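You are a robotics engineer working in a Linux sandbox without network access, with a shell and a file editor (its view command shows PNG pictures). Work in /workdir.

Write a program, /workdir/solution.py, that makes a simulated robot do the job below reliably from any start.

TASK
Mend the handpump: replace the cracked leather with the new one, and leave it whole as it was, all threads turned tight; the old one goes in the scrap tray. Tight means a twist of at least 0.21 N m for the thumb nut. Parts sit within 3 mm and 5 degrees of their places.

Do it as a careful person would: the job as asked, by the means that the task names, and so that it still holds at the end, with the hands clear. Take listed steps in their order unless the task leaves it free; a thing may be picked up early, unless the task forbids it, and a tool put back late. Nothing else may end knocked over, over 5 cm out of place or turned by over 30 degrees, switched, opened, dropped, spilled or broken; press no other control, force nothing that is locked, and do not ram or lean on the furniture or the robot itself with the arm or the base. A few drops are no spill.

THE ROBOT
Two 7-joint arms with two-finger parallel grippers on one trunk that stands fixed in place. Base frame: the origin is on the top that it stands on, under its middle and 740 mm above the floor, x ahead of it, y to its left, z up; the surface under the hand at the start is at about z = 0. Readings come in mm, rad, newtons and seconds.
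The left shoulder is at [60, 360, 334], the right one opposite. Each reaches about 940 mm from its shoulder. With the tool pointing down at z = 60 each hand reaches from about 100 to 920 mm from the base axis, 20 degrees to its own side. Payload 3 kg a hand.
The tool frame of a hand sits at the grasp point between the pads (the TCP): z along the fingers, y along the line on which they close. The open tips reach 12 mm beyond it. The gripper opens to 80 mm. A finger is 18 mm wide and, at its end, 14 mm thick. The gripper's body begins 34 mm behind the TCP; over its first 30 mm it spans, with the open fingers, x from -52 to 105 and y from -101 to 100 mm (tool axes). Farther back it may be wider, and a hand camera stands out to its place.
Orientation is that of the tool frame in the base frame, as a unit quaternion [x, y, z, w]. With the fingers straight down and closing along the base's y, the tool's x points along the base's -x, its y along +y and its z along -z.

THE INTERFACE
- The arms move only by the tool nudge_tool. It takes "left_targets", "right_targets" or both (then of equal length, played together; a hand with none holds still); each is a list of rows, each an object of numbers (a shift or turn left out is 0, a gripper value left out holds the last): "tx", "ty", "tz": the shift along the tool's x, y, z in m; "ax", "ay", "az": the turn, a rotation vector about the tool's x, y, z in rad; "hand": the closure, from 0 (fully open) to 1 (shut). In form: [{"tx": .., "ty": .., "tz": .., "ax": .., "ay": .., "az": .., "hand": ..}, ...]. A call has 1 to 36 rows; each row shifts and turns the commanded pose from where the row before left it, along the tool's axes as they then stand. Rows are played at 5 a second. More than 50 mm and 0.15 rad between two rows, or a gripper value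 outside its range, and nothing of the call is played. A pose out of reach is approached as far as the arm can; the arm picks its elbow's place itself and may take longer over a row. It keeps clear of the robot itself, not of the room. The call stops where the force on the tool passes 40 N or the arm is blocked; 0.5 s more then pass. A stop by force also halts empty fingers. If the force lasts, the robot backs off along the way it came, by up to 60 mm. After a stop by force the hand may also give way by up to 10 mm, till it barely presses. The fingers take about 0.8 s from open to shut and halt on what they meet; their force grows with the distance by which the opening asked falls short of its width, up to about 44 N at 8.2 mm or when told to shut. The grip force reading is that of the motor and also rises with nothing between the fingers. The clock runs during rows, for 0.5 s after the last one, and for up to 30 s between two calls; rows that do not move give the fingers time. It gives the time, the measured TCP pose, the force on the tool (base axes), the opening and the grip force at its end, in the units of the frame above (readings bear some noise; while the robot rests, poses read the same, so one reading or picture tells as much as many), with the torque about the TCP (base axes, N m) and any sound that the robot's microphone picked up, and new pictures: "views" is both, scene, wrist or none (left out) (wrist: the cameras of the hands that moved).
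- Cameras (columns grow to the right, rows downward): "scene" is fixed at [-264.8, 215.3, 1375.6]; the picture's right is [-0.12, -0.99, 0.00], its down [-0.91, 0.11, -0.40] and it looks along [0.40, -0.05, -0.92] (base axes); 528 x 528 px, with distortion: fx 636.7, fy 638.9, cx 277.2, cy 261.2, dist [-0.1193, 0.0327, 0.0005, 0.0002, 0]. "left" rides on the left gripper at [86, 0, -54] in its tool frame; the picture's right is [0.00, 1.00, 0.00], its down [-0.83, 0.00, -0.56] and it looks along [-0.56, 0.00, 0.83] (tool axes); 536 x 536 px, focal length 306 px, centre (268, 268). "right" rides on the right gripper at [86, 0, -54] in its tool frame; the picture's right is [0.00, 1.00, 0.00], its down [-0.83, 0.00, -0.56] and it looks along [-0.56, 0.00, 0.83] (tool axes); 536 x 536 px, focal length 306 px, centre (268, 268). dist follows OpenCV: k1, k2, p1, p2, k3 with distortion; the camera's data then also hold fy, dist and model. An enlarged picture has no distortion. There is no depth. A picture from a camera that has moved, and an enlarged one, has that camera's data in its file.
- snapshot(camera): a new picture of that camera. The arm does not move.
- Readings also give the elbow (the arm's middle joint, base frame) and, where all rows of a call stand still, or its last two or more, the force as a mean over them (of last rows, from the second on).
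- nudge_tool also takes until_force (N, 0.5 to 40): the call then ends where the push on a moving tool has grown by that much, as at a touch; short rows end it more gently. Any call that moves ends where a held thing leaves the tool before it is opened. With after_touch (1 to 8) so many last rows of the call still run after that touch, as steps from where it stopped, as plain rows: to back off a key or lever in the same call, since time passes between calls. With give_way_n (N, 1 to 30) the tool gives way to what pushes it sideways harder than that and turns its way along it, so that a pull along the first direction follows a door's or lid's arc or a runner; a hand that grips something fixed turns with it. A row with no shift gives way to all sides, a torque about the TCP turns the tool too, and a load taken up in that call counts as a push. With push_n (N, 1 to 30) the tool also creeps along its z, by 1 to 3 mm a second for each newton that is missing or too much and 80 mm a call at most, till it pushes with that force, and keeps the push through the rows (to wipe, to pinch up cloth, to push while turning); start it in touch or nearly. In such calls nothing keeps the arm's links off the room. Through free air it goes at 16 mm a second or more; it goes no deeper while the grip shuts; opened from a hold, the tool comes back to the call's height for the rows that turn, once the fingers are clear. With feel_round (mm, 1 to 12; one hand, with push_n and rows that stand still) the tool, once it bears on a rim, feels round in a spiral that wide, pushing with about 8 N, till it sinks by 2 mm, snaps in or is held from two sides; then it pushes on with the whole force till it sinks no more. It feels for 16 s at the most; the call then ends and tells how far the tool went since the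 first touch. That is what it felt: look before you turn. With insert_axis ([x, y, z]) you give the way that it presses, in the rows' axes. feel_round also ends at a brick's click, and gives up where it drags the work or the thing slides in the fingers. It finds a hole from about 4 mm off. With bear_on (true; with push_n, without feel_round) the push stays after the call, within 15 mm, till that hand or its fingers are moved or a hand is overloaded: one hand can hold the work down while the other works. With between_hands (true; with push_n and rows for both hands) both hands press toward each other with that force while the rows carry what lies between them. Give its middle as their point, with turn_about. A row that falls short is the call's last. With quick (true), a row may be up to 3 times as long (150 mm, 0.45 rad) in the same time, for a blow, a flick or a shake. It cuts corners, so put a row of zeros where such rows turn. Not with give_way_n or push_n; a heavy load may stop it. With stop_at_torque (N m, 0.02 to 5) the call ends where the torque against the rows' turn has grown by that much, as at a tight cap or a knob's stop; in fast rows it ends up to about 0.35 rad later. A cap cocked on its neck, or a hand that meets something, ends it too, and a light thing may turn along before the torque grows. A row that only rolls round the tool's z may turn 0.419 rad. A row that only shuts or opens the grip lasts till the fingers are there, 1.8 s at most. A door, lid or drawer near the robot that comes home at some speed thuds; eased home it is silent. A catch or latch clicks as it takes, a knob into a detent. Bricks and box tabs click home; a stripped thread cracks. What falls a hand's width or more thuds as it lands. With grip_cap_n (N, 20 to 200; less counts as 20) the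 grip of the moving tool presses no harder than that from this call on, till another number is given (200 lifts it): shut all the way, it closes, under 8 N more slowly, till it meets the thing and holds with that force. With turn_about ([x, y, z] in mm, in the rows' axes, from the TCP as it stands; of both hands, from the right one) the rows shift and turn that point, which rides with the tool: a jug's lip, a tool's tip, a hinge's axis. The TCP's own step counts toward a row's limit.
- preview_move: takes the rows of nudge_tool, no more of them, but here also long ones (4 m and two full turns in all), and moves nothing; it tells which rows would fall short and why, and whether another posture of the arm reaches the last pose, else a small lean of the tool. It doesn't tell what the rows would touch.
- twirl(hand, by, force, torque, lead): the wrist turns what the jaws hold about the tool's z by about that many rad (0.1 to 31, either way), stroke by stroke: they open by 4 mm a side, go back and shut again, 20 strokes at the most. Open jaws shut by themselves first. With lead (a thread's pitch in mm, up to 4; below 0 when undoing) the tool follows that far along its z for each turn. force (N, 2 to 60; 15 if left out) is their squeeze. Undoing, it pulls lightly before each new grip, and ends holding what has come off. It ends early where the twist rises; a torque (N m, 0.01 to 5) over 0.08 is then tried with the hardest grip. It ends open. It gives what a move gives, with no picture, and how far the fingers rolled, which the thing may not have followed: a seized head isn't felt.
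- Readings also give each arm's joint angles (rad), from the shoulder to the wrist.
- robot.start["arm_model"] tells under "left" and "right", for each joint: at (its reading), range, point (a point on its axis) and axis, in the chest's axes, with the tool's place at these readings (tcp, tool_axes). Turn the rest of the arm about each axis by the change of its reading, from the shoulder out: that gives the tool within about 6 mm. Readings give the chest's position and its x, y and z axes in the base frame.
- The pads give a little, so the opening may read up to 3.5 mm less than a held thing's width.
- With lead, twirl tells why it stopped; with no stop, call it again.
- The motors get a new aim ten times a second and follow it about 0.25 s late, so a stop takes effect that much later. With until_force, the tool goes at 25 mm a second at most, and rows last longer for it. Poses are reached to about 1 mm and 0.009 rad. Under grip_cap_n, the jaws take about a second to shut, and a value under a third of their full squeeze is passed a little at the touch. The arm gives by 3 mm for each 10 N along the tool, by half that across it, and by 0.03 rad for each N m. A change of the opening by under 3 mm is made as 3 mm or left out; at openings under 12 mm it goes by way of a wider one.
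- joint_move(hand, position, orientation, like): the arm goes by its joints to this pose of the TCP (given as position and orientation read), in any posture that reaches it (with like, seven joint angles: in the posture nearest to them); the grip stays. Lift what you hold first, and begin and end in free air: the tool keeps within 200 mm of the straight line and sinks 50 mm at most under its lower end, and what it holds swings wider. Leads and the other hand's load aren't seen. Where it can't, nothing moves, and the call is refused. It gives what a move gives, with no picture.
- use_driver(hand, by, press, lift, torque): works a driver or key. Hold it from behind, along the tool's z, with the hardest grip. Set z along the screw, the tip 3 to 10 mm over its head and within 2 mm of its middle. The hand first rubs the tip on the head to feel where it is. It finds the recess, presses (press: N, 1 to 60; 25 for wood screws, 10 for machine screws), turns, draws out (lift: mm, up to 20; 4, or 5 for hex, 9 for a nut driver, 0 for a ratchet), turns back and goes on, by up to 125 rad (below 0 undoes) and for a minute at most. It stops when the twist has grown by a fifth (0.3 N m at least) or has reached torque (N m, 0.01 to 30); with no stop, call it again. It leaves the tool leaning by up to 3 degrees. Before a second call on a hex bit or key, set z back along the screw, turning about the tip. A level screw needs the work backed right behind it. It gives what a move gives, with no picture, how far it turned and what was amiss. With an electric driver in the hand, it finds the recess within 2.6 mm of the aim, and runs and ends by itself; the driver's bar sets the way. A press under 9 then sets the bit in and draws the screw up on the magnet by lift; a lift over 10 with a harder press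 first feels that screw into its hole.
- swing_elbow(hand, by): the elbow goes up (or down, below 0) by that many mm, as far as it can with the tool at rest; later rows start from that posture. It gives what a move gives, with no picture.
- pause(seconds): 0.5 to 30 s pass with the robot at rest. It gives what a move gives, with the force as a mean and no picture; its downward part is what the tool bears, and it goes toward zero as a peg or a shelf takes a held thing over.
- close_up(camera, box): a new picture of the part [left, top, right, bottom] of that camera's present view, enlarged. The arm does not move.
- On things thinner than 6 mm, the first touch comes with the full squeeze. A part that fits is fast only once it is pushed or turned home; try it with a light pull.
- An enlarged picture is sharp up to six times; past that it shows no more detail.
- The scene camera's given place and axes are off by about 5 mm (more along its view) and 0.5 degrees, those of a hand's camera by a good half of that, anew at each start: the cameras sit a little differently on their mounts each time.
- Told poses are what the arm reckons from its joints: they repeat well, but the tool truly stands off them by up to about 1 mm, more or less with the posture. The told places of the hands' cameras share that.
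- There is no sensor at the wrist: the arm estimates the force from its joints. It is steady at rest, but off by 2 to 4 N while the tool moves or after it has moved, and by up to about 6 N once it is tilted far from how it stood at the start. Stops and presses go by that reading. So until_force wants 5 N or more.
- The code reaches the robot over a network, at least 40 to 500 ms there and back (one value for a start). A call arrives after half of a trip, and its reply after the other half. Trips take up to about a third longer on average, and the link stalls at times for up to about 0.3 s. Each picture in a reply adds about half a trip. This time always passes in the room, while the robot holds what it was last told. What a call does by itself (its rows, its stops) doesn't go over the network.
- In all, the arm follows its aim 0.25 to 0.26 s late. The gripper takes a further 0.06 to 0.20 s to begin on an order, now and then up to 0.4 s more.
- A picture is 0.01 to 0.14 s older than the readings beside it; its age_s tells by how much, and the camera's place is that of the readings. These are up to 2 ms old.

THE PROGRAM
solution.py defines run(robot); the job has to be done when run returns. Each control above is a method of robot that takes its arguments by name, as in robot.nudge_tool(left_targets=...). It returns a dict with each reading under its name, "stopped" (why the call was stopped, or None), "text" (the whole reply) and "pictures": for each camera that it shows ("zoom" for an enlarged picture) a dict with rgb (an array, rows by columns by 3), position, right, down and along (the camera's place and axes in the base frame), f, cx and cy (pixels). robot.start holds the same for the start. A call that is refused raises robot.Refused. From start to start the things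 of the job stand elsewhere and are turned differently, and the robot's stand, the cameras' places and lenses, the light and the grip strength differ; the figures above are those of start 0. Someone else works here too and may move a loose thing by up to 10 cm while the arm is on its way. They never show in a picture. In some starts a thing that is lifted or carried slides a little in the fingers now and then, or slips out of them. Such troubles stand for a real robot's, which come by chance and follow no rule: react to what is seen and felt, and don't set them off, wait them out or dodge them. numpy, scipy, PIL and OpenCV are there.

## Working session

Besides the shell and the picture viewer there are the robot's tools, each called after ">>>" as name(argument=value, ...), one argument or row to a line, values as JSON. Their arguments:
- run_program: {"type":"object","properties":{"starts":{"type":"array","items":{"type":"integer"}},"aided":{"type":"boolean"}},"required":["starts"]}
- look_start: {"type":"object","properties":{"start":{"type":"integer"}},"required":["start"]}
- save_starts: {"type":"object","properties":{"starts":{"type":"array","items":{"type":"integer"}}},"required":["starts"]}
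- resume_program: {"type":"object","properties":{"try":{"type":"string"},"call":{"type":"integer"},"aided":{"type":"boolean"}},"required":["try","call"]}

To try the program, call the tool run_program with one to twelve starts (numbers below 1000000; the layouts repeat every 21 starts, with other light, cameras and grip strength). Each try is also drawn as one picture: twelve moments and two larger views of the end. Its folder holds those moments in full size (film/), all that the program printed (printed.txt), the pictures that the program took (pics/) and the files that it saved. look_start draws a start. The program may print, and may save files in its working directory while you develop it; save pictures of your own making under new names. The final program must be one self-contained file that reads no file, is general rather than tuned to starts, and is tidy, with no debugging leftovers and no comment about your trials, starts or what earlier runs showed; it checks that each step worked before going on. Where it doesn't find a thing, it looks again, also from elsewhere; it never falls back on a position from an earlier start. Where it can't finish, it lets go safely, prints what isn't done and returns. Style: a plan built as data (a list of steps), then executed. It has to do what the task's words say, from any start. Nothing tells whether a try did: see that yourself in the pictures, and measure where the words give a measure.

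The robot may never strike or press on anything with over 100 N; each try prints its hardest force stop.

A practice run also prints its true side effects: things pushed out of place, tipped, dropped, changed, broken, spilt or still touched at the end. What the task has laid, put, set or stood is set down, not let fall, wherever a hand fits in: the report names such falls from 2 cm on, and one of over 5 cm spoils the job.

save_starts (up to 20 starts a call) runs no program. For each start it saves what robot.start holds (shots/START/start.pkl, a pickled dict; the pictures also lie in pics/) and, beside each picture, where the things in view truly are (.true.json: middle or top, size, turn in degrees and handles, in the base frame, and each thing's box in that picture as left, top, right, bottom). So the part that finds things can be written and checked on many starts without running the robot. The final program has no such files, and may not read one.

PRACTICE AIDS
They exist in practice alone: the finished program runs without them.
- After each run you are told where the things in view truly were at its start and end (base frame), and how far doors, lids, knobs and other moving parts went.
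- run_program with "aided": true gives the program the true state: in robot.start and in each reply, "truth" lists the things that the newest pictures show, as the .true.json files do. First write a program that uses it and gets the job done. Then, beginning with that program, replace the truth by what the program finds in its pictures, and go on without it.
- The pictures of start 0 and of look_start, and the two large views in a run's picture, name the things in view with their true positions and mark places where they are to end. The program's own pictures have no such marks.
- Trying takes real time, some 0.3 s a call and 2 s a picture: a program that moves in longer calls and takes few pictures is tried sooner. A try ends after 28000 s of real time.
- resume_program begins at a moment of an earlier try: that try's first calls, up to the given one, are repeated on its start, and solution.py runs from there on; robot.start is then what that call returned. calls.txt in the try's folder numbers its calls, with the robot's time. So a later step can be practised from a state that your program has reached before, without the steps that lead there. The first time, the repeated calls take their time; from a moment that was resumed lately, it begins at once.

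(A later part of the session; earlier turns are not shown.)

```bash
cd /workdir && cat src/e_*.py src/f_*.py
```

```text
# ---------------------------------------------------------------------------------------- the arms

HAND_BALLS = np.array([(x, y, -46, 14) for x in (-10, 12) for y in np.linspace(-89, 89, 11)]
                      + [(0, y, z, 28) for y in np.linspace(-77, 77, 6) for z in (-62, -80)]
                      + [(x, y, z, 10) for x in (-44, -30) for y in (-10, 10) for z in (-50, -64)]
                      + [(0, 0, -95, 38), (0, 0, -130, 53), (60, 0, -127, 33), (55, 0, -82, 18)]
                      + [(88, y, -54, 23) for y in (-6, 6)], float)
REST = np.array([.15, -.66, -.13, 2.31, .26, 1.99, .03])
LINK_MARGIN, JOINT_MARGIN = 8., .06


def finger_balls(width):
    finger = (3, 7, 6, 7), (-3, 7, 6, 7), (0, 9, -3, 10), (0, 13, -13, 11), (0, 22, -27, 13)
    return np.array([(x, s * (width / 2 + y), z, r) for s in (1, -1) for x, y, z, r in finger])


class Chain:
    """The kinematics of one arm for many postures at once, with balls that cover its links."""

    def __init__(self, start, side):
        model, chest = start['arm_model'][side], np.array(start['chest position'])
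        self.home = np.array(model['at'])
        self.low, self.high = np.array(model['range']).T
        self.points, self.axes = np.array(model['point']) + chest, unit(model['axis'])
        self.tool = pose(model['tcp'] + chest, Rotation.from_matrix(np.array(model['tool_axes']).T).as_matrix())
        self.cross = np.array([np.cross(np.eye(3), a) for a in self.axes])
        shoulder, _, _, elbow, wrist, _, flange = self.points
        upper, down = unit(self.points[2] - shoulder), self.tool[:3, 2]
        fore = self.axes[4] * np.sign(self.axes[4] @ (wrist - elbow))
        aside = self.axes[5] * (1 if side == 'right' else -1)
        flange = flange + down * ((wrist - flange) @ down)
        balls = [(0, shoulder + k * self.axes[1], 58) for k in (-70, 0, 70)]
        balls += [(link, shoulder + k * upper, 60) for link, k in ((1, 110), (1, 170), (2, 220), (2, 265))]
        balls += [(2, elbow + k * self.axes[3], 57) for k in (-55, 0, 55)]
        balls += [(3, wrist - k * fore, 58) for k in (320, 280, 230)]
        balls += [(4, wrist - k * fore + off * aside, r) for k, off, r in
                  ((185, 40, 48), (140, 75, 34), (100, 82, 34), (55, 82, 40), (0, 80, 50), (0, 35, 50))]
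        balls += [(5, wrist - 5 * aside, 50), (5, (wrist + flange) / 2, 48)]
        balls += [(5, flange + k * down, 48) for k in (-35, 0, 35)]
        self.link, self.centres, self.radii = (np.array(part) for part in zip(*balls))

    def links(self, Q):
        change = (np.atleast_2d(Q) - self.home)[..., None, None]
        own = np.eye(3) + np.sin(change) * self.cross + (1 - np.cos(change)) * (self.cross @ self.cross)
        turns, shifts = [np.tile(np.eye(3), (len(own), 1, 1))], [np.zeros((len(own), 3))]
        for i in range(7):
            turns.append(turns[-1] @ own[:, i])
            shifts.append(shifts[-1] + (turns[-2] - turns[-1]) @ self.points[i])
        return np.stack(turns[1:], 1), np.stack(shifts[1:], 1)

    def shape(self, Q):
        """The poses of the tool and the centres of the links' balls."""
        turns, shifts = self.links(Q)
        last = np.tile(np.eye(4), (len(turns), 1, 1))
        last[:, :3, :3], last[:, :3, 3] = turns[:, 6], shifts[:, 6]
        return last @ self.tool, np.einsum('nbij,bj->nbi', turns[:, self.link], self.centres) + shifts[:, self.link]

    def solve(self, Q, T, rounds):
        """The least changes of the postures Q that reach the poses T, and which of them arrive."""
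        for done in range(rounds + 1):
            turns, shifts = self.links(Q)
            place = turns[:, 6] @ self.tool[:3, 3] + shifts[:, 6]
            twist = T[..., :3, :3] @ (turns[:, 6] @ self.tool[:3, :3]).transpose(0, 2, 1)
            error = np.c_[(T[..., :3, 3] - place) / 250, Rotation.from_matrix(twist).as_rotvec()]
            if done == rounds:
                return Q, np.linalg.norm(error, axis=1) < 2e-3
            axes = np.einsum('nkij,kj->nki', turns, self.axes)
            levers = place[:, None] - np.einsum('nkij,kj->nki', turns, self.points) - shifts
            columns = np.concatenate([np.cross(axes, levers) / 250, axes], 2)
            step = (columns @ np.linalg.solve(columns.transpose(0, 2, 1) @ columns + 1e-4 * np.eye(6), error[..., None]))[..., 0]
            step /= np.maximum(1, 2 * np.abs(step).max(1, keepdims=True))
            Q = np.clip(Q + step, self.low + (rounds > 5) * .2, self.high - (rounds > 5) * .2)

    def solids(self, q):
        (tool,), (centres,) = self.shape(q)
        hand = placed(tool, [block((-55, -102, -150), (110, 102, 12), 40.)])
        return hand + [ball(c, r) for c, r in zip(centres, self.radii)]


def riding(T, balls):
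    """The centres of balls that ride with the tools T."""
    return balls[..., :3] @ T[:, :3, :3].transpose(0, 2, 1) + T[:, None, :3, 3]


class Room:
    """What one arm, with its jaws at some opening, has to keep clear of."""

    def __init__(self, chain, solids, opening, random, leeway):
        self.chain, self.random = chain, random
        self.solids, self.foot = Solids(solids), Solids(foot_fence(chain.points[0, 1], leeway))
        self.hand = np.r_[HAND_BALLS, finger_balls(opening)]

    def hand_gap(self, T):
        """The hand's clearance; the pads have to come close to things, so theirs counts fourfold."""
        gaps = self.solids.distance(riding(T, self.hand)) - self.hand[:, 3]
        return (gaps * np.where(self.hand[:, 2] > -5, 4, 1)).min(1)

    def gap(self, Q, load=None):
        """The least clearance in each posture; `load` holds more balls that ride with the tool."""
        chain = self.chain
        T, centres = chain.shape(Q)
        near, moving, far = chain.link <= 1, chain.link >= 1, chain.link >= 4
        outer = np.concatenate([centres[:, far], riding(T, self.hand)], 1), np.r_[chain.radii[far], self.hand[:, 3]]
        gaps = [self.hand_gap(T), self.solids.distance(centres[:, moving]) - chain.radii[moving] - LINK_MARGIN,
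                self.foot.distance(outer[0]) - outer[1],
                np.linalg.norm(outer[0][:, :, None] - centres[:, None, near], axis=3) - outer[1][:, None] - chain.radii[near],
                100 * (np.minimum(Q - chain.low, chain.high - Q) - JOINT_MARGIN)]
        if load is not None:
            spots = riding(T, load)
            gaps += [np.minimum(self.solids.distance(spots), self.foot.distance(spots) + 12) - load[..., 3],
                     np.linalg.norm(spots[:, :, None] - centres[:, None], axis=3) - load[..., 3:] - chain.radii]
        return np.min([g.reshape(len(T), -1).min(1) for g in gaps], 0)

    def postures(self, stances, tries):
        """Clear postures that reach the stances, and the index of the stance of each."""
        index = np.repeat(np.arange(len(stances)), tries)
        seeds = self.random.uniform(self.chain.low, self.chain.high, (len(index), 7))
        seeds[::2, :6] = REST[:6] + self.random.normal(0, .6, seeds[::2, :6].shape)
        Q, arrived = self.chain.solve(seeds, tool_pose(stances[index]), 24)
        if arrived.any():
            arrived[arrived] = self.gap(Q[arrived]) > 0
        return Q[arrived], index[arrived]

    def follow(self, Q, ways, loads=None):
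        """Track each way from its posture as the arm would: the last postures and the least clearances."""
        Q, gap = Q.copy(), np.full(len(Q), 50.)
        for leg in range(ways.shape[1] - 1):
            for stances in between(ways[:, leg], ways[:, leg + 1], 25., 10.) if len(Q) else ():
                live = np.flatnonzero(gap > 0)
                if len(live):
                    after, arrived = self.chain.solve(Q[live], tool_pose(stances[live]), 3)
                    smooth = arrived & (np.abs(after - Q[live]).max(1) < .4)
                    room = self.gap(after, None if loads is None else loads[live])
                    Q[live], gap[live] = after, np.where(smooth, np.minimum(gap[live], room), -1.)
        return Q, gap

    def path(self, start, goal):
        """Postures from start to goal, between which the arm can go by its joints."""
        ends = np.array([start, goal])
        least = self.gap(ends) - 1.5

        def clear(a, b):
            Q = np.linspace(a, b, 2 + int(np.abs(b - a).max() / .03))
            needed = np.minimum((least + 2.5 * margin * np.abs(Q[:, None] - ends).max(2)).min(1), margin)
            return (self.gap(Q) >= needed).all()

        def grow(tree, towards):
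            branch = min(tree, key=lambda nodes: np.linalg.norm(nodes[-1] - towards))
            while True:
                length = np.abs(towards - branch[-1]).max()
                node = branch[-1] + (towards - branch[-1]) * min(1., .4 / max(length, 1e-9))
                if not clear(branch[-1], node):
                    return branch, False
                branch = branch + [node]
                tree.append(branch)
                if length <= .4:
                    return branch, True

        trees = [[start]], [[goal]]
        for count, margin in enumerate(np.linspace(16., 6., 1500)):
            sample = ends[self.random.integers(2)] if count % 3 else REST
            sample = goal if count == 0 else sample + self.random.normal(0, self.random.uniform(.1, 1.), 7)
            grown, _ = grow(trees[count % 2], sample)
            joined, met = grow(trees[1 - count % 2], grown[-1])
            if met:
                nodes = (grown + joined[::-1])[::-1 if count % 2 else 1]
                kept = [0]
                while kept[-1] < len(nodes) - 1:
                    kept.append(next((j for j in range(len(nodes) - 1, kept[-1] + 1, -1)
                                      if clear(nodes[kept[-1]], nodes[j])), kept[-1] + 1))
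                return [nodes[i] for i in kept]
        raise Trouble('there is no clear path for the arm')


class Arm:
    """One arm with its camera.  `aim` is the commanded pose, from which the rows of a move count."""

    def __init__(self, robot, side):
        self.robot, self.side, self.reading = robot, side, robot.start
        self.chain = Chain(robot.start, side)
        self.aim, self.stance = self.pose, stance_of(self.pose)
        self.mount = inverse(self.pose) @ told_camera(robot.start['pictures'][side])

    def read(self, name):
        return np.array(self.reading[f'{self.side}_{name}'], float)

    @property
    def pose(self):
        return pose(self.read('position'), Rotation.from_quat(self.read('orientation')).as_matrix())

    @property
    def joints(self):
        return self.read('joint angles')

    @property
    def width(self):
        return float(self.read('gripper_width'))

    def forget_aim(self):
        self.aim, self.stance = self.pose, stance_of(self.pose, self.stance[3])

    def ask(self, control, **arguments):
        try:
            return getattr(self.robot, control)(**arguments)
        except self.robot.Refused as why:
            raise Trouble(f'{control} was refused: {why}') from None

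    def pause(self, seconds=.5):
        self.reading = self.ask('pause', seconds=seconds)

    def rows(self, way, step, swing):
        """The rows for a way: stances to pass, and numbers, which are openings of the jaws.

        The robot keeps four decimals of a row, so each row makes up for the rounding of the last.
        """
        rows, aim, at = [], self.aim, self.stance
        for item in way:
            if np.isscalar(item):
                rows.append({'hand': float(np.clip(1 - item / 80, 0, 1))})
                continue
            for at in between(at, item, step, swing):
                change = inverse(aim) @ tool_pose(at)
                values = np.r_[change[:3, 3] / 1000, Rotation.from_matrix(change[:3, :3]).as_rotvec()].round(4)
                aim = aim @ pose(1000 * values[:3], Rotation.from_rotvec(values[3:]).as_matrix())
                rows.append(dict(zip(('tx', 'ty', 'tz', 'ax', 'ay', 'az'), values.tolist())))
        return rows, aim, at

    def move(self, way, step=25., swing=8., **options):
        """Follow a way; tells why the arm stopped short of its end, if it did."""
        rows, self.aim, self.stance = self.rows(way, step, swing)
        for first in range(0, len(rows), 36):
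            self.reading = self.ask('nudge_tool', **{f'{self.side}_targets': rows[first:first + 36]}, **options)
            why = self.reading['stopped'] or ('out of reach' in self.reading['text'] and 'out of reach')
            if why:
                self.forget_aim()
                return why
        return None

    def go(self, way, **options):
        why = self.move(way, **options)
        if why:
            raise Trouble(f'the {self.side} arm stopped: {why}')

    def feel(self, target, force, step=2.):
        """Go straight and slowly towards a stance; tells whether something was met on the way."""
        line, aimed = unit((target - self.stance)[:3]), target
        why = self.move([target], step=step, until_force=force)
        if why and 'was asked' not in why:
            raise Trouble(f'the {self.side} arm stopped: {why}')
        if why:
            self.stance = shifted(aimed, line * (line @ (self.pose[:3, 3] - aimed[:3])))
            self.aim = tool_pose(self.stance)
        return bool(why)

    def lower(self, target, depth=5.):
        """Feel down to a stance and a little beyond; tells how far above it something bore the hand."""
        for force in (8., 13.):
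            if not self.feel(raised(target, -depth), force) or self.pose[2, 3] < target[2] + 3:
                break
        return self.pose[2, 3] - target[2]

    def reaches(self, way):
        rows = self.rows(way, 200., 30.)[0][:36]
        return 'every row is in reach' in self.ask('preview_move', **{f'{self.side}_targets': rows})['text']

    def travel(self, path):
        """Go by the joints through postures, in hops short enough to be made as they are planned."""
        for a, b in zip(path, path[1:]):
            tools = self.chain.shape(np.linspace(a, b, 20))[0]
            length = np.linalg.norm(np.diff(tools[:, :3, 3], axis=0), axis=1).sum()
            for q in np.linspace(a, b, 2 + int(max(length / 280, np.abs(b - a).max() / 1.3)))[1:]:
                T = self.chain.shape(q)[0][0]
                self.reading = self.ask('joint_move', hand=self.side, position=T[:3, 3].tolist(), like=q.tolist(),
                                        orientation=Rotation.from_matrix(T[:3, :3]).as_quat().tolist())
                if self.reading['stopped'] or np.abs(self.joints - q).max() > .15:
                    self.forget_aim()
                    raise Trouble(f"the {self.side} arm did not arrive: {self.reading['stopped']}")
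                self.aim, self.stance = T, stance_of(T)

    def look(self, centre=None, radius=0.):
        """A view of all that the camera sees, or an enlarged one of a ball; None if that is out of sight."""
        if centre is None:
            picture = self.ask('snapshot', camera=self.side)['pictures'][self.side]
        else:
            whole = self.robot.start['pictures'][self.side]
            x, y, depth = apply(inverse(self.pose @ self.mount), centre)
            size = whole['rgb'].shape[0]
            middle = np.array([whole['cx'], whole['cy']]) + whole['f'] * np.array([x, y]) / max(depth, 1.)
            if middle.min() < 0 or middle.max() > size:
                return None
            half = int(np.clip(whole['f'] * radius * np.linalg.norm([x, y, depth]) / depth ** 2, size / 12, size / 2))
            corner = np.clip(middle - half, 0, size - 2 * half).astype(int)
            picture = self.ask('close_up', camera=self.side, box=[*corner.tolist(), *(corner + 2 * half).tolist()])['pictures']['zoom']
        return View(picture, self.pose @ self.mount, placed(self.pose, hand_solids(self.width)))

    def calibrate(self):
        """Find how the camera truly sits, from where it sees the open fingers."""
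        self.go([80., 80.])
        view = self.look()
        view.screens = []
        found = fit([view], Kind(finger_edges(80.)), self.pose, (10, 10, 10, 0, 0, 0), (3, 3, 3, .3, .3, .3))
        if found.share < .7:
            raise Trouble(f'the {self.side} camera does not see its fingers')
        self.mount = inverse(found.pose) @ view.camera


# ------------------------------------------------------------------------------------------ routes

# How a thing is held: the TCP's height over its bottom, its width there, the jaws' opening on the
# way in, the lift that frees it from the studs, and its grips (azimuth, lean, half a stroke, cost).
# The hand is too wide to stand upright beside the barrel, so it leans away from the pump at a nut.
# A leather slides best on the studs when the jaws close across it.
Hold = namedtuple('Hold', 'height width opening rise grips')
NUT_TURNING = Hold(17.5, 27., 40., 11., [(a + 180 * (lean < 0), lean, half, 150 / half + abs(a) / 200 + cost)
                                         for lean, cost in ((25, 0), (38, .8), (-50, 1.2))
                                         for a in range(-60, 61, 6) for half in (50, 45, 40, 34, 27, 21, 16)])
NUT_HOLD = Hold(17.5, 27., 40., 16., [(a, lean, 0, cost) for a in range(0, 360, 10) for lean, cost in ((25, 0), (-45, 1.5), (45, 2))])
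LEATHER_HOLD = Hold(19.2, 20.5, 44., 42., [(a, lean, 0, 3 * abs(np.sin(np.radians(a))) + abs(lean) / 25)
                                           for a in range(0, 360, 10) for lean in (0, -12, 10, 16, 22, -25, -38)])
PUMP_HOLD = Hold(109., 52., 76., 42., [(a, lean, 0, cost) for a in range(0, 360, 15)
                                       for lean, cost in ((-55, 0), (-65, .3), (-48, .3), (55, 1), (65, 1.3))])

THINGS = {'handpump': (HANDPUMP, None), 'base': (BASE, None), 'tray': (TRAY, None), 'leaflet': (LEAFLET, None),
          'pump': (PUMP, PUMP_HOLD), 'right nut': (NUT, NUT_HOLD), 'left nut': (NUT, NUT_HOLD),
          'cracked leather': (OLD_LEATHER, LEATHER_HOLD), 'new leather': (NEW_LEATHER, LEATHER_HOLD)}
SEATS = {'pump': level(0, 0, PUMP_SEAT), 'right nut': level(STUDS[1], 0, NUT_SEAT), 'left nut': level(STUDS[0], 0, NUT_SEAT, 180),
         'cracked leather': level(0, 0, LEATHER_SEAT), 'new leather': level(0, 0, LEATHER_SEAT)}
GATE = 70.

# One end of a route: the thing's pose there, the arm's posture at the gate, and the hand's stances:
# at the gate with open jaws, gripping, with the thing lifted clear, and at carrying height.
End = namedtuple('End', 'pose posture gate grip lifted over')
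Route = namedtuple('Route', 'cost arm near far')


def grip_stance(T, hold, grip):
    """The stance for a grip on a thing at T; None if the jaws would not close level."""
    tool = T @ tool_pose(stance(hold.height * UP, *grip[:2]))
    return stance_of(tool) if abs(tool[2, 1]) < .14 else None


def stance_for(T, held, azimuth):
    """The stance that brings a thing to T if it has the pose `held` in the tool's frame."""
    s = stance_of(T @ inverse(held), azimuth)
    return shifted(s, T[:3, 3] - (tool_pose(s) @ held)[:3, 3])


def tightness(gap):
    return np.maximum(0, 1 - gap / 12) ** 2


def takings(room, room_with_thing, hold, T, variety):
    """The ways to grip a thing at T, turn it and lift it: (cost, grip, first posture, last posture)."""
    grips, ways = [], []
    for grip in hold.grips:
        s = grip_stance(T, hold, grip)
        if s is not None:
            low, high = swung(s, -grip[2]), swung(s, grip[2])
            grips.append((*grip[:3], grip[3] + variety * room.random.random()))
            ways.append([backed(s, GATE), s, low, high, *[raised(t, hold.rise) for t in (high, low, s)]])
    grips, ways = np.array(grips), np.array(ways)
    fits = np.all([room_with_thing.hand_gap(tool_pose(ways[:, k])) > 0 for k in range(4)], 0) if len(ways) else []
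    if not any(fits):
        return []
    grips, ways = grips[fits], ways[fits]
    first, index = room_with_thing.postures(ways[:, 0], max(10, 1500 // len(ways)))
    last, gap = room_with_thing.follow(first, ways[index, :4])
    first, last, index, gap = (a[gap > 0] for a in (first, last, index, gap))
    last, lift_gap = room.follow(last, ways[index, 3:])
    cost = grips[index, 3] + tightness(np.minimum(gap, lift_gap)) + .1 * np.linalg.norm((first - REST)[:, :6], axis=1)
    return [(cost[i], grips[index[i]], first[i], last[i]) for i in np.argsort(cost) if lift_gap[i] > 0]


def best_route(arm, room, taken, name, near, fars):
    """The cheapest of a sample of routes from a taking at `near` to one of `fars` (pose, cost)."""
    kind, hold = THINGS[name]
    drafts = []
    for _ in range(2000 if taken and fars else 0):
        cost, grip, first, last = taken[int(len(taken) * room.random.random() ** 2.5)]
        far, far_cost = fars[int(len(fars) * room.random.random() ** 2)]
        a, b = grip_stance(near, hold, grip), grip_stance(far, hold, grip)
        if a is None or b is None:
            continue
        b[3] = a[3] + wrap(b[3] - a[3]) - 360 * np.sign(wrap(b[3] - a[3])) * (room.random.random() < .2)
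        lifted, extra = raised(a, hold.rise), room.random.choice([0, 0, 35, 70, 130])
        leave = shifted(lifted, extra * UP + (kind is NUT) * (35 * np.sign(a[4]) * heading(a[3]) + 15 * UP))
        arrive = raised(b, room.random.choice([45, 75, max(45, leave[2] - b[2])]))
        cost += far_cost + abs(b[3] - a[3]) / 200 + (extra + arrive[2] - b[2]) / 200 + .3 * room.random.random()
        drafts.append((cost, first, last, far, [backed(a, GATE), a, lifted, leave, arrive, b, backed(b, GATE)]))
    drafts.sort(key=lambda draft: draft[0])
    for batch in filter(None, (drafts[:100], drafts[100:350], drafts[350:800], drafts[800:1400], drafts[1400:])):
        costs, firsts, Q, poses, ways = (np.array(part) for part in zip(*batch))
        balls = np.array(kind.balls, float)
        loads = np.array([np.c_[apply(inverse(tool_pose(way[1])) @ near, balls[:, :3]), balls[:, 3]] for way in ways])
        live = np.flatnonzero(np.all([room.hand_gap(tool_pose(ways[:, k])) > 0 for k in (3, 4, 5, 6)], 0))
        gaps = np.full(len(batch), 50.)
        for legs, loaded in ((slice(2, 4), False), (slice(3, 5), True), (slice(4, 7), False)):
            Q[live], gap = room.follow(Q[live], ways[live, legs], loads[live] if loaded else None)
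            gaps[live], live = np.minimum(gaps[live], gap), live[gap > 0]
        if len(live):
            costs += tightness(gaps) + .1 * np.linalg.norm((Q - REST)[:, :6], axis=1)
            i = live[costs[live].argmin()]
            way = ways[i]
            return Route(costs[i], arm, End(near, firsts[i], *way[:4]),
                         End(poses[i], Q[i], way[6], way[5], raised(way[5], 33), way[4]))
    return None


def free_spots(kind, solids, origin):
    """Poses (with costs, the cheapest first) in which a thing can stand on the bench."""
    poses = np.array([level(x, y, 0, yaw) for x in range(90, 480, 30) for y in range(-420, 421, 30) for yaw in range(0, 360, 30)])
    balls = np.array(kind.balls + [(0, 0, 110, 30)], float)
    free = (Solids(solids).distance(riding(poses, balls)) - balls[:, 3]).min(1)
    wanted = 55 if kind is NUT else 80
    cost = np.linalg.norm(poses[:, :2, 3] - origin[:2, 3], axis=1) / 250 + np.maximum(wanted - free, 0) / 20
    return [(poses[i], cost[i]) for i in np.argsort(cost) if free[i] > 15][:1500]
```

```bash
cd /workdir && cat src/g_*.py; cat dev/harness.py; cat dev/ed.py; cat dev/lg.sh dev/f.sh
```

```text
# ---------------------------------------------------------------------------------- what is where

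FOUND = .55
ON_BENCH = (6, 6, 0, 0, 0, 5), (5, 5, .01, .01, .01, 4)


def merit(found):
    return found.share * found.count


class Scene:
    """The arms and the things: `at` holds their poses, `lost` those that have to be searched for."""

    def __init__(self, robot):
        self.arms = [Arm(robot, side) for side in SIDES]
        self.random = np.random.default_rng(0)
        self.at, self.felt = {}, {}
        self.lost = set()

    def other(self, arm):
        return self.arms[arm is self.arms[0]]

    def seat(self, name):
        return self.at['base'] @ SEATS[name]

    def rests_on_studs(self, name):
        """The pose of a thing that is put over the studs and let go."""
        return pose(THREAD * (THINGS[name][0] is NUT) * UP) @ self.seat(name)

    def on_studs(self, name, T):
        off = inverse(self.seat(name)) @ T
        return np.linalg.norm(off[:2, 3]) < 6 and SEATS[name][2, 3] + off[2, 3] < STUD_TOP - 2 and off[2, 3] > -6

    def seated(self, name):
        return name in SEATS and name in self.at and name not in self.lost and self.on_studs(name, self.at[name])

    def note_stud(self, name, place):
        """Set the base, and what sits on it, by the places at which its studs were felt."""
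        self.felt[name] = np.r_[place[:2], 0.]
        if len(self.felt) == 2:
            line = self.felt['right nut'] - self.felt['left nut']
            change = level(*sum(self.felt.values()) / 2, np.degrees(np.arctan2(line[1], line[0]))) @ inverse(self.at['base'])
        else:
            change = pose((self.felt[name] - self.seat(name)[:3, 3]) * [1, 1, 0])
        for part in [part for part in self.at if self.seated(part)] + ['base']:
            self.at[part] = change @ self.at[part]

    def solids(self, *but):
        return MAST + [s for name, T in self.at.items() if name not in but for s in placed(T, THINGS[name][0].solids)]

    def screens(self, *but):
        return self.solids(*but) + [s for arm in self.arms for s in foot_solids(arm.chain.points[0, 1])]

    def room(self, arm, opening, but=None, more=(), leeway=0.):
        other = self.other(arm)
        robot = foot_fence(other.chain.points[0, 1], leeway) + placed(np.eye(4), other.chain.solids(other.joints), 13. - leeway / 2)
        unknown = [] if 'leaflet' in self.at else [block((140, -2000, 0), (2000, 2000, 275))]
        return Room(arm.chain, [BENCH, *WALLS, *robot, *unknown, *more, *self.solids(but)], opening, self.random, leeway)

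    def travel(self, arm, posture):
        arm.travel(self.room(arm, arm.width).path(arm.joints, posture))

    def rest(self):
        for arm in sorted(self.arms, key=lambda arm: arm.pose[2, 3]):
            if np.abs(arm.joints - REST).max() > .05:
                self.travel(arm, REST)

    def fit_level(self, views, name, guess, wider=1.):
        """A thing's pose at the height and tilt of the guess, in whichever of the views shows it best."""
        kind = THINGS[name][0]
        spans, slack = np.array(ON_BENCH, float) * wider
        if kind is NUT:
            spans[5], slack[5] = 0., .01
        fits = [fit([view], kind, guess, spans, slack, self.screens(name)) for view in views if view]
        return max(fits, key=merit, default=Fit(guess, 0., 0, None))

    def examine(self, arms, name, guess, wider=1.):
        """Fit a thing in enlarged pictures; of the new leather, also tell which way its hinge points."""
        points = apply(guess, THINGS[name][0].edges(1e6 * UP)[:, :3])
        centre = (points.min(0) + points.max(0)) / 2
        views = [arm.look(centre, np.linalg.norm(points - centre, axis=1).max() + 14 * wider) for arm in arms]
        found = self.fit_level(views, name, guess, wider)
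        if name == 'new leather' and sum(hinge_side(view, found.pose) for view in views if view) < -.05:
            return found._replace(pose=found.pose @ level(0, 0, 0, 180))
        return found

    def seek(self, name, arms, views):
        """Search the whole bench for a thing."""
        kind = THINGS[name][0]
        known, inner = Solids(self.screens(name)), kind.edges(1e6 * UP)[:, :3] * [.85, .85, 1] + UP
        guesses = [T for T in search(views, kind, (-100, -560), (640, 560), 0.)
                   if (known.distance(apply(T, inner)) > 0).mean() > .95][:5]
        if name in self.at:
            guesses += [self.at[name]]
        if name in SEATS and 'base' in self.at:
            guesses += [pose(h * UP) @ self.seat(name) for h in ((THREAD,) if kind is NUT else (0, STUD_TOP - SEATS[name][2, 3]))]
        rough = sorted((self.fit_level(views, name, T, 1.5) for T in guesses), key=lambda f: -f.share * min(f.count, 40))
        close = [self.examine(arms, name, f.pose) for f in rough[:3] if f.share > .4]
        found = max(close, key=lambda f: f.share * (f.count > 14), default=None)
        if not found or found.share < FOUND or found.count <= 14:
            return False
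        self.at[name] = found.pose
        self.lost.discard(name)
        return True

    def still_there(self, name, views):
        found = self.fit_level(views, name, self.at[name])
        if found.count and found.share < FOUND:
            found = self.examine(self.arms, name, self.at[name])
            return found.share > FOUND
        return True

    def survey(self, needed=()):
        """Check from the resting arms that the things are where they were, and search for those that are not."""
        self.rest()
        views = [arm.look() for arm in self.arms]
        self.lost.update(name for name in needed if name not in self.at)
        for name in dict.fromkeys([*self.at, *needed]):
            if name == 'base' or self.seated(name) or (name not in self.lost and self.still_there(name, views)):
                continue
            if not self.seek(name, self.arms, views) and name in self.lost and not self.look_around(name):
                raise Trouble(f'the {name} is not to be seen')

    def look_around(self, name):
        """Search for a thing from other places over the bench."""
        for arm, sign in zip(self.arms, (1, -1)):
            for x, y in ((290, 100), (200, 20), (460, 150), (420, 380)):
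                room = self.room(arm, arm.width)
                Q, _ = room.postures(np.array([stance((x, sign * y, 400), 180, -25)]), 20)
                if len(Q):
                    self.travel(arm, Q[np.linalg.norm(Q - REST, axis=1).argmin()])
                    if self.seek(name, [arm], [arm.look()]):
                        self.rest()
                        return True
            self.rest()
        return False

    def see_held(self, arm, name, held, views):
        """The pose of a held thing in the tool's frame as the views show it, or `held` if they do not."""
        kind, hold = THINGS[name]
        T = arm.pose @ held
        pivot = level(0, 0, hold.height, arm.stance[3] - yaw_of(T))
        spin = 0 if kind is NUT else 5
        found = fit([view for view in views if view], about(kind, pivot), T @ pivot, (5, 0, 5, 0, 6, spin),
                    (2, .7, 1.5, .6, 2, .01 + spin / 2), self.screens(name))
        return inverse(arm.pose) @ found.pose @ inverse(pivot) if found.share > .45 else held

    def sight_over_studs(self, arm, name, held):
        """Measure the held thing in pictures that also show the base, so that the cameras' errors cancel."""
        if THINGS[name][0] is NUT:
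            return self.see_held(arm, name, held, [arm.look(apply(arm.pose @ held, 10 * UP), 34)])
        own, far = arm.look(), self.other(arm).look(apply(self.at['base'], 90 * UP), 140)
        screens = self.screens(name, 'base') + placed(arm.pose @ held, THINGS[name][0].solids)
        views = [own]
        for view, span in ((own, 4), (far, 8)) if far else ((own, 4),):
            if view is far:
                far.screens += placed(arm.pose, hand_solids(arm.width)) + arm.chain.solids(arm.joints)[1:]
            found = fit([view], BASE, self.at['base'], (span, span, 0, 0, 0, 0), (span / 2, span / 2, .3, .01, .01, .5), screens)
            if found.share > FOUND and found.count > 20:
                view.shift(self.at['base'] @ inverse(found.pose))
                views += [far] * (view is far)
        return self.see_held(arm, name, held, views)


# ======================================================================== practice harness (dev only)
import pickle, base64, traceback, time as _time, functools
np.set_printoptions(precision=2, suppress=True, linewidth=220)
_log = open('log.txt', 'w'); _looks = []; _S = dict(n=0, job=None, truth=None)
def LOG(*a):
    print(*a, file=_log, flush=True)
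def P(T):
    return '(%.1f %.1f %.1f y%.1f t%.1f)' % (*T[:3, 3], yaw_of(T), tilt_of(T))
def brief(x):
    if isinstance(x, Fit): return '%s share %.2f n %d' % (P(x.pose), x.share, x.count)
    if isinstance(x, End): return 'End%s' % x.grip
    if isinstance(x, Arm): return x.side
    if isinstance(x, np.ndarray): return P(x) if x.shape == (4, 4) else str(x)
    if isinstance(x, (str, float, int, bool)) or x is None: return str(x)
    if isinstance(x, tuple) and not hasattr(x, '_fields'): return ' '.join(map(brief, x))
    return '.'
class Spy:
    def __init__(s, robot):
        s.r = robot; s.start = robot.start; s.Refused = robot.Refused
    def __getattr__(s, name):
        def call(**k):
            try:
                r = getattr(s.r, name)(**k)
            except s.Refused as e:
                _S['n'] += 1; LOG('#%d REFUSED' % _S['n'], name, e); raise
            _S['n'] += 1; _S['truth'] = r.get('truth')
            side = k.get('hand') or k.get('camera') or ('left' if 'left_targets' in k else 'right' if 'right_targets' in k else None)
            extra = [l[:110] for l in r['text'].split('\n') if l and not l.startswith(('left_', 'right_', 'chest', 'head pan', 'time', 'left joints', 'right joints', 'truth'))]
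            line = '#%d %s %s t%s' % (_S['n'], name[:5], side and side[0], r.get('time'))
            if name in ('nudge_tool', 'joint_move'):
                T = pose(r[side + '_position'], Rotation.from_quat(r[side + '_orientation']).as_matrix())
                a = _S['job'].arms[side == 'right']
                line += ' r%d %s' % (len(k.get(side + '_targets', [])), stance_of(T))
                if name == 'nudge_tool':
                    line += ' e%s lag%.2f' % (T[:3, 3] - a.aim[:3, 3], Rotation.from_matrix(T[:3, :3] @ a.aim[:3, :3].T).as_rotvec(degrees=True)[2])
                line += ' F%s Tz%.2f w%.1f g%.0f' % (np.array(r[side + '_wrist_force']), r[side + '_wrist_torque'][2], r[side + '_gripper_width'], r[side + '_grasp_force'])
            if name in ('snapshot', 'close_up'):
                extra = [e for e in extra if 'sound' in e]
                now = ['%s[%g %g %g] y%g t%g' % (t['name'][:7], *t['centre'], t['yaw'], t.get('tilt') or 0) for t in r.get('truth') or [] if 'centre' in t]
                line += ' ' + ' '.join(x for x in now if x not in _S.setdefault('told', set())); _S['told'].update(now)
            LOG(line, extra or '')
            return r
        return call
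def _traced(f):
    @functools.wraps(f)
    def g(self, *a, **k):
        t = _time.process_time()
        try:
            r = f(self, *a, **k)
        except Trouble as e:
            LOG('   !!', f.__name__, brief(a), '->', e); raise
        more = ' abs ' + P(a[0].pose @ r) if f.__name__ in ('see_held',) else ''
        LOG('   >', f.__name__, brief(a), '->', brief(r) + more, '[%.1fs]' % (_time.process_time() - t))
        return r
    return g
for _n in TRACE:
    if hasattr(Job, _n): setattr(Job, _n, _traced(getattr(Job, _n)))
_fit = fit
def fit(views, kind, guess, *a, **k):
    r = _fit(views, kind, guess, *a, **k)
    import sys
    who = sys._getframe(1).f_code.co_name
    if who not in ('<listcomp>', 'fit_upright'): LOG('      fit', who, len(views), brief(r), 'moved', (inverse(guess) @ r.pose)[:3, 3], 'err', r.error)
    return r
_look = Arm.look
def look(self, *a, **k):
    v = _look(self, *a, **k)
    if v:
        j = _S['job']
        _looks.append(dict(n=_S['n'], side=self.side, pose=self.pose, width=self.width, q=self.joints, mount=self.mount, at=dict(j.at), truth=_S['truth']))
        pickle.dump(_looks, open('looks.pkl', 'wb'))
    return v
Arm.look = look
_init = Job.__init__
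def init(self, robot):
    _init(self, robot); _S['job'] = self
    if RESUME:
        st = pickle.loads(base64.b64decode(RESUME)); _S['n'] = st['n']
        self.__dict__.update(st['job'])
        for arm, d in zip(self.arms, st['arms']): arm.__dict__.update(d)
Job.__init__ = init
def _marked(i, step):
    @functools.wraps(step)
    def g(job, *a):
        st = dict(n=_S['n'], step=i, job={k: v for k, v in job.__dict__.items() if k not in ('arms', 'busy')}, start=job.arms[0].robot.start,
                  arms=[{k: getattr(x, k) for k in ('aim', 'stance', 'mount')} for x in job.arms])
        st['start'] = {k: v for k, v in st['start'].items() if k in ('arm_model', 'chest position')}
        if not job.busy: pickle.dump(st, open('state_%d_%d.pkl' % (i, _S['n']), 'wb'))
        LOG('=== step', i, a, 'after call', _S['n']); _S['step'] = i
        return step(job, *a)
    return g
PLAN = [p._replace(action=_marked(i, p.action)) for i, p in enumerate(PLAN)]
_print = print
def print(*a, **k):
    LOG('   PRINT', *a)
    if 'file' not in k: _print('#%d' % _S['n'], *[str(x)[:150] for x in a])
def LOG(*a):
    _print(*a, file=_log, flush=True)
_survey = Job.survey
def survey(job, *a):
    if job.lost and 'base' in job.at: _marked(_S.get('step', 0), lambda j: None)(job)
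    return _survey(job, *a)
Job.survey = survey
if RESUME:
    _st = pickle.loads(base64.b64decode(RESUME)); PLAN = PLAN[_st['step']:]
if STEPS: PLAN = [p for p in PLAN if p[0] in STEPS] if isinstance(STEPS, list) else PLAN[:STEPS]
_run = run
def run(robot):
    spy = Spy(robot)
    if RESUME:
        spy.start = dict(_st['start'], **robot.start)
        if len(spy.start.get('pictures') or {}) < 2 or 'left' not in spy.start['pictures']:
            spy.start['pictures'] = {s: robot.snapshot(camera=s)['pictures'][s] for s in SIDES}
            _st['n'] += 2; globals()['RESUME'] = base64.b64encode(pickle.dumps(_st))
    try:
        _run(spy)
    except Exception:
        LOG(traceback.format_exc()); _print(traceback.format_exc()[-500:])
def sub(path,a,b):
    import glob
    path=glob.glob('/workdir/src/%s_*.py'%path)[0] if len(path)==1 else path
    s=open(path).read(); assert s.count(a)==1,(path,a,s.count(a)); open(path,'w').write(s.replace(a,b))
def cut(path,a,b,new):
    "replace from the start of a up to the start of b"
    import glob
    path=glob.glob('/workdir/src/%s_*.py'%path)[0] if len(path)==1 else path
    s=open(path).read(); assert s.count(a)==1,(path,a,s.count(a)); i=s.index(a); k=s.index(b,i+1) if b else len(s); open(path,'w').write(s[:i]+new+s[k:])
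#!/bin/bash
# lg.sh run from to [width]
awk -v a=$2 -v b=$3 '/^#[0-9]+ /{n=substr($1,2)+0} n>=a && n<=b' /workdir/runs/$1/log.txt | sed -e 's/  */ /g' -e 's/\[ /[/g' -e 's/ \]/]/g' | cut -c1-${4:-190}
#!/bin/bash
/workdir/dev/lg.sh $1 $2 $3 ${4:-165} | grep -v -E 'fit_level|joint [lr]|> arrive|previ|make_safe|PRINT|(snaps|close) [lr] tNone $' | sed -e 's/ tNone//' -e 's/ t[0-9.]* r/ r/' -e 's/\[[0-9.]*s\]$//' -e "s/\['stop.*/STOP/"
```

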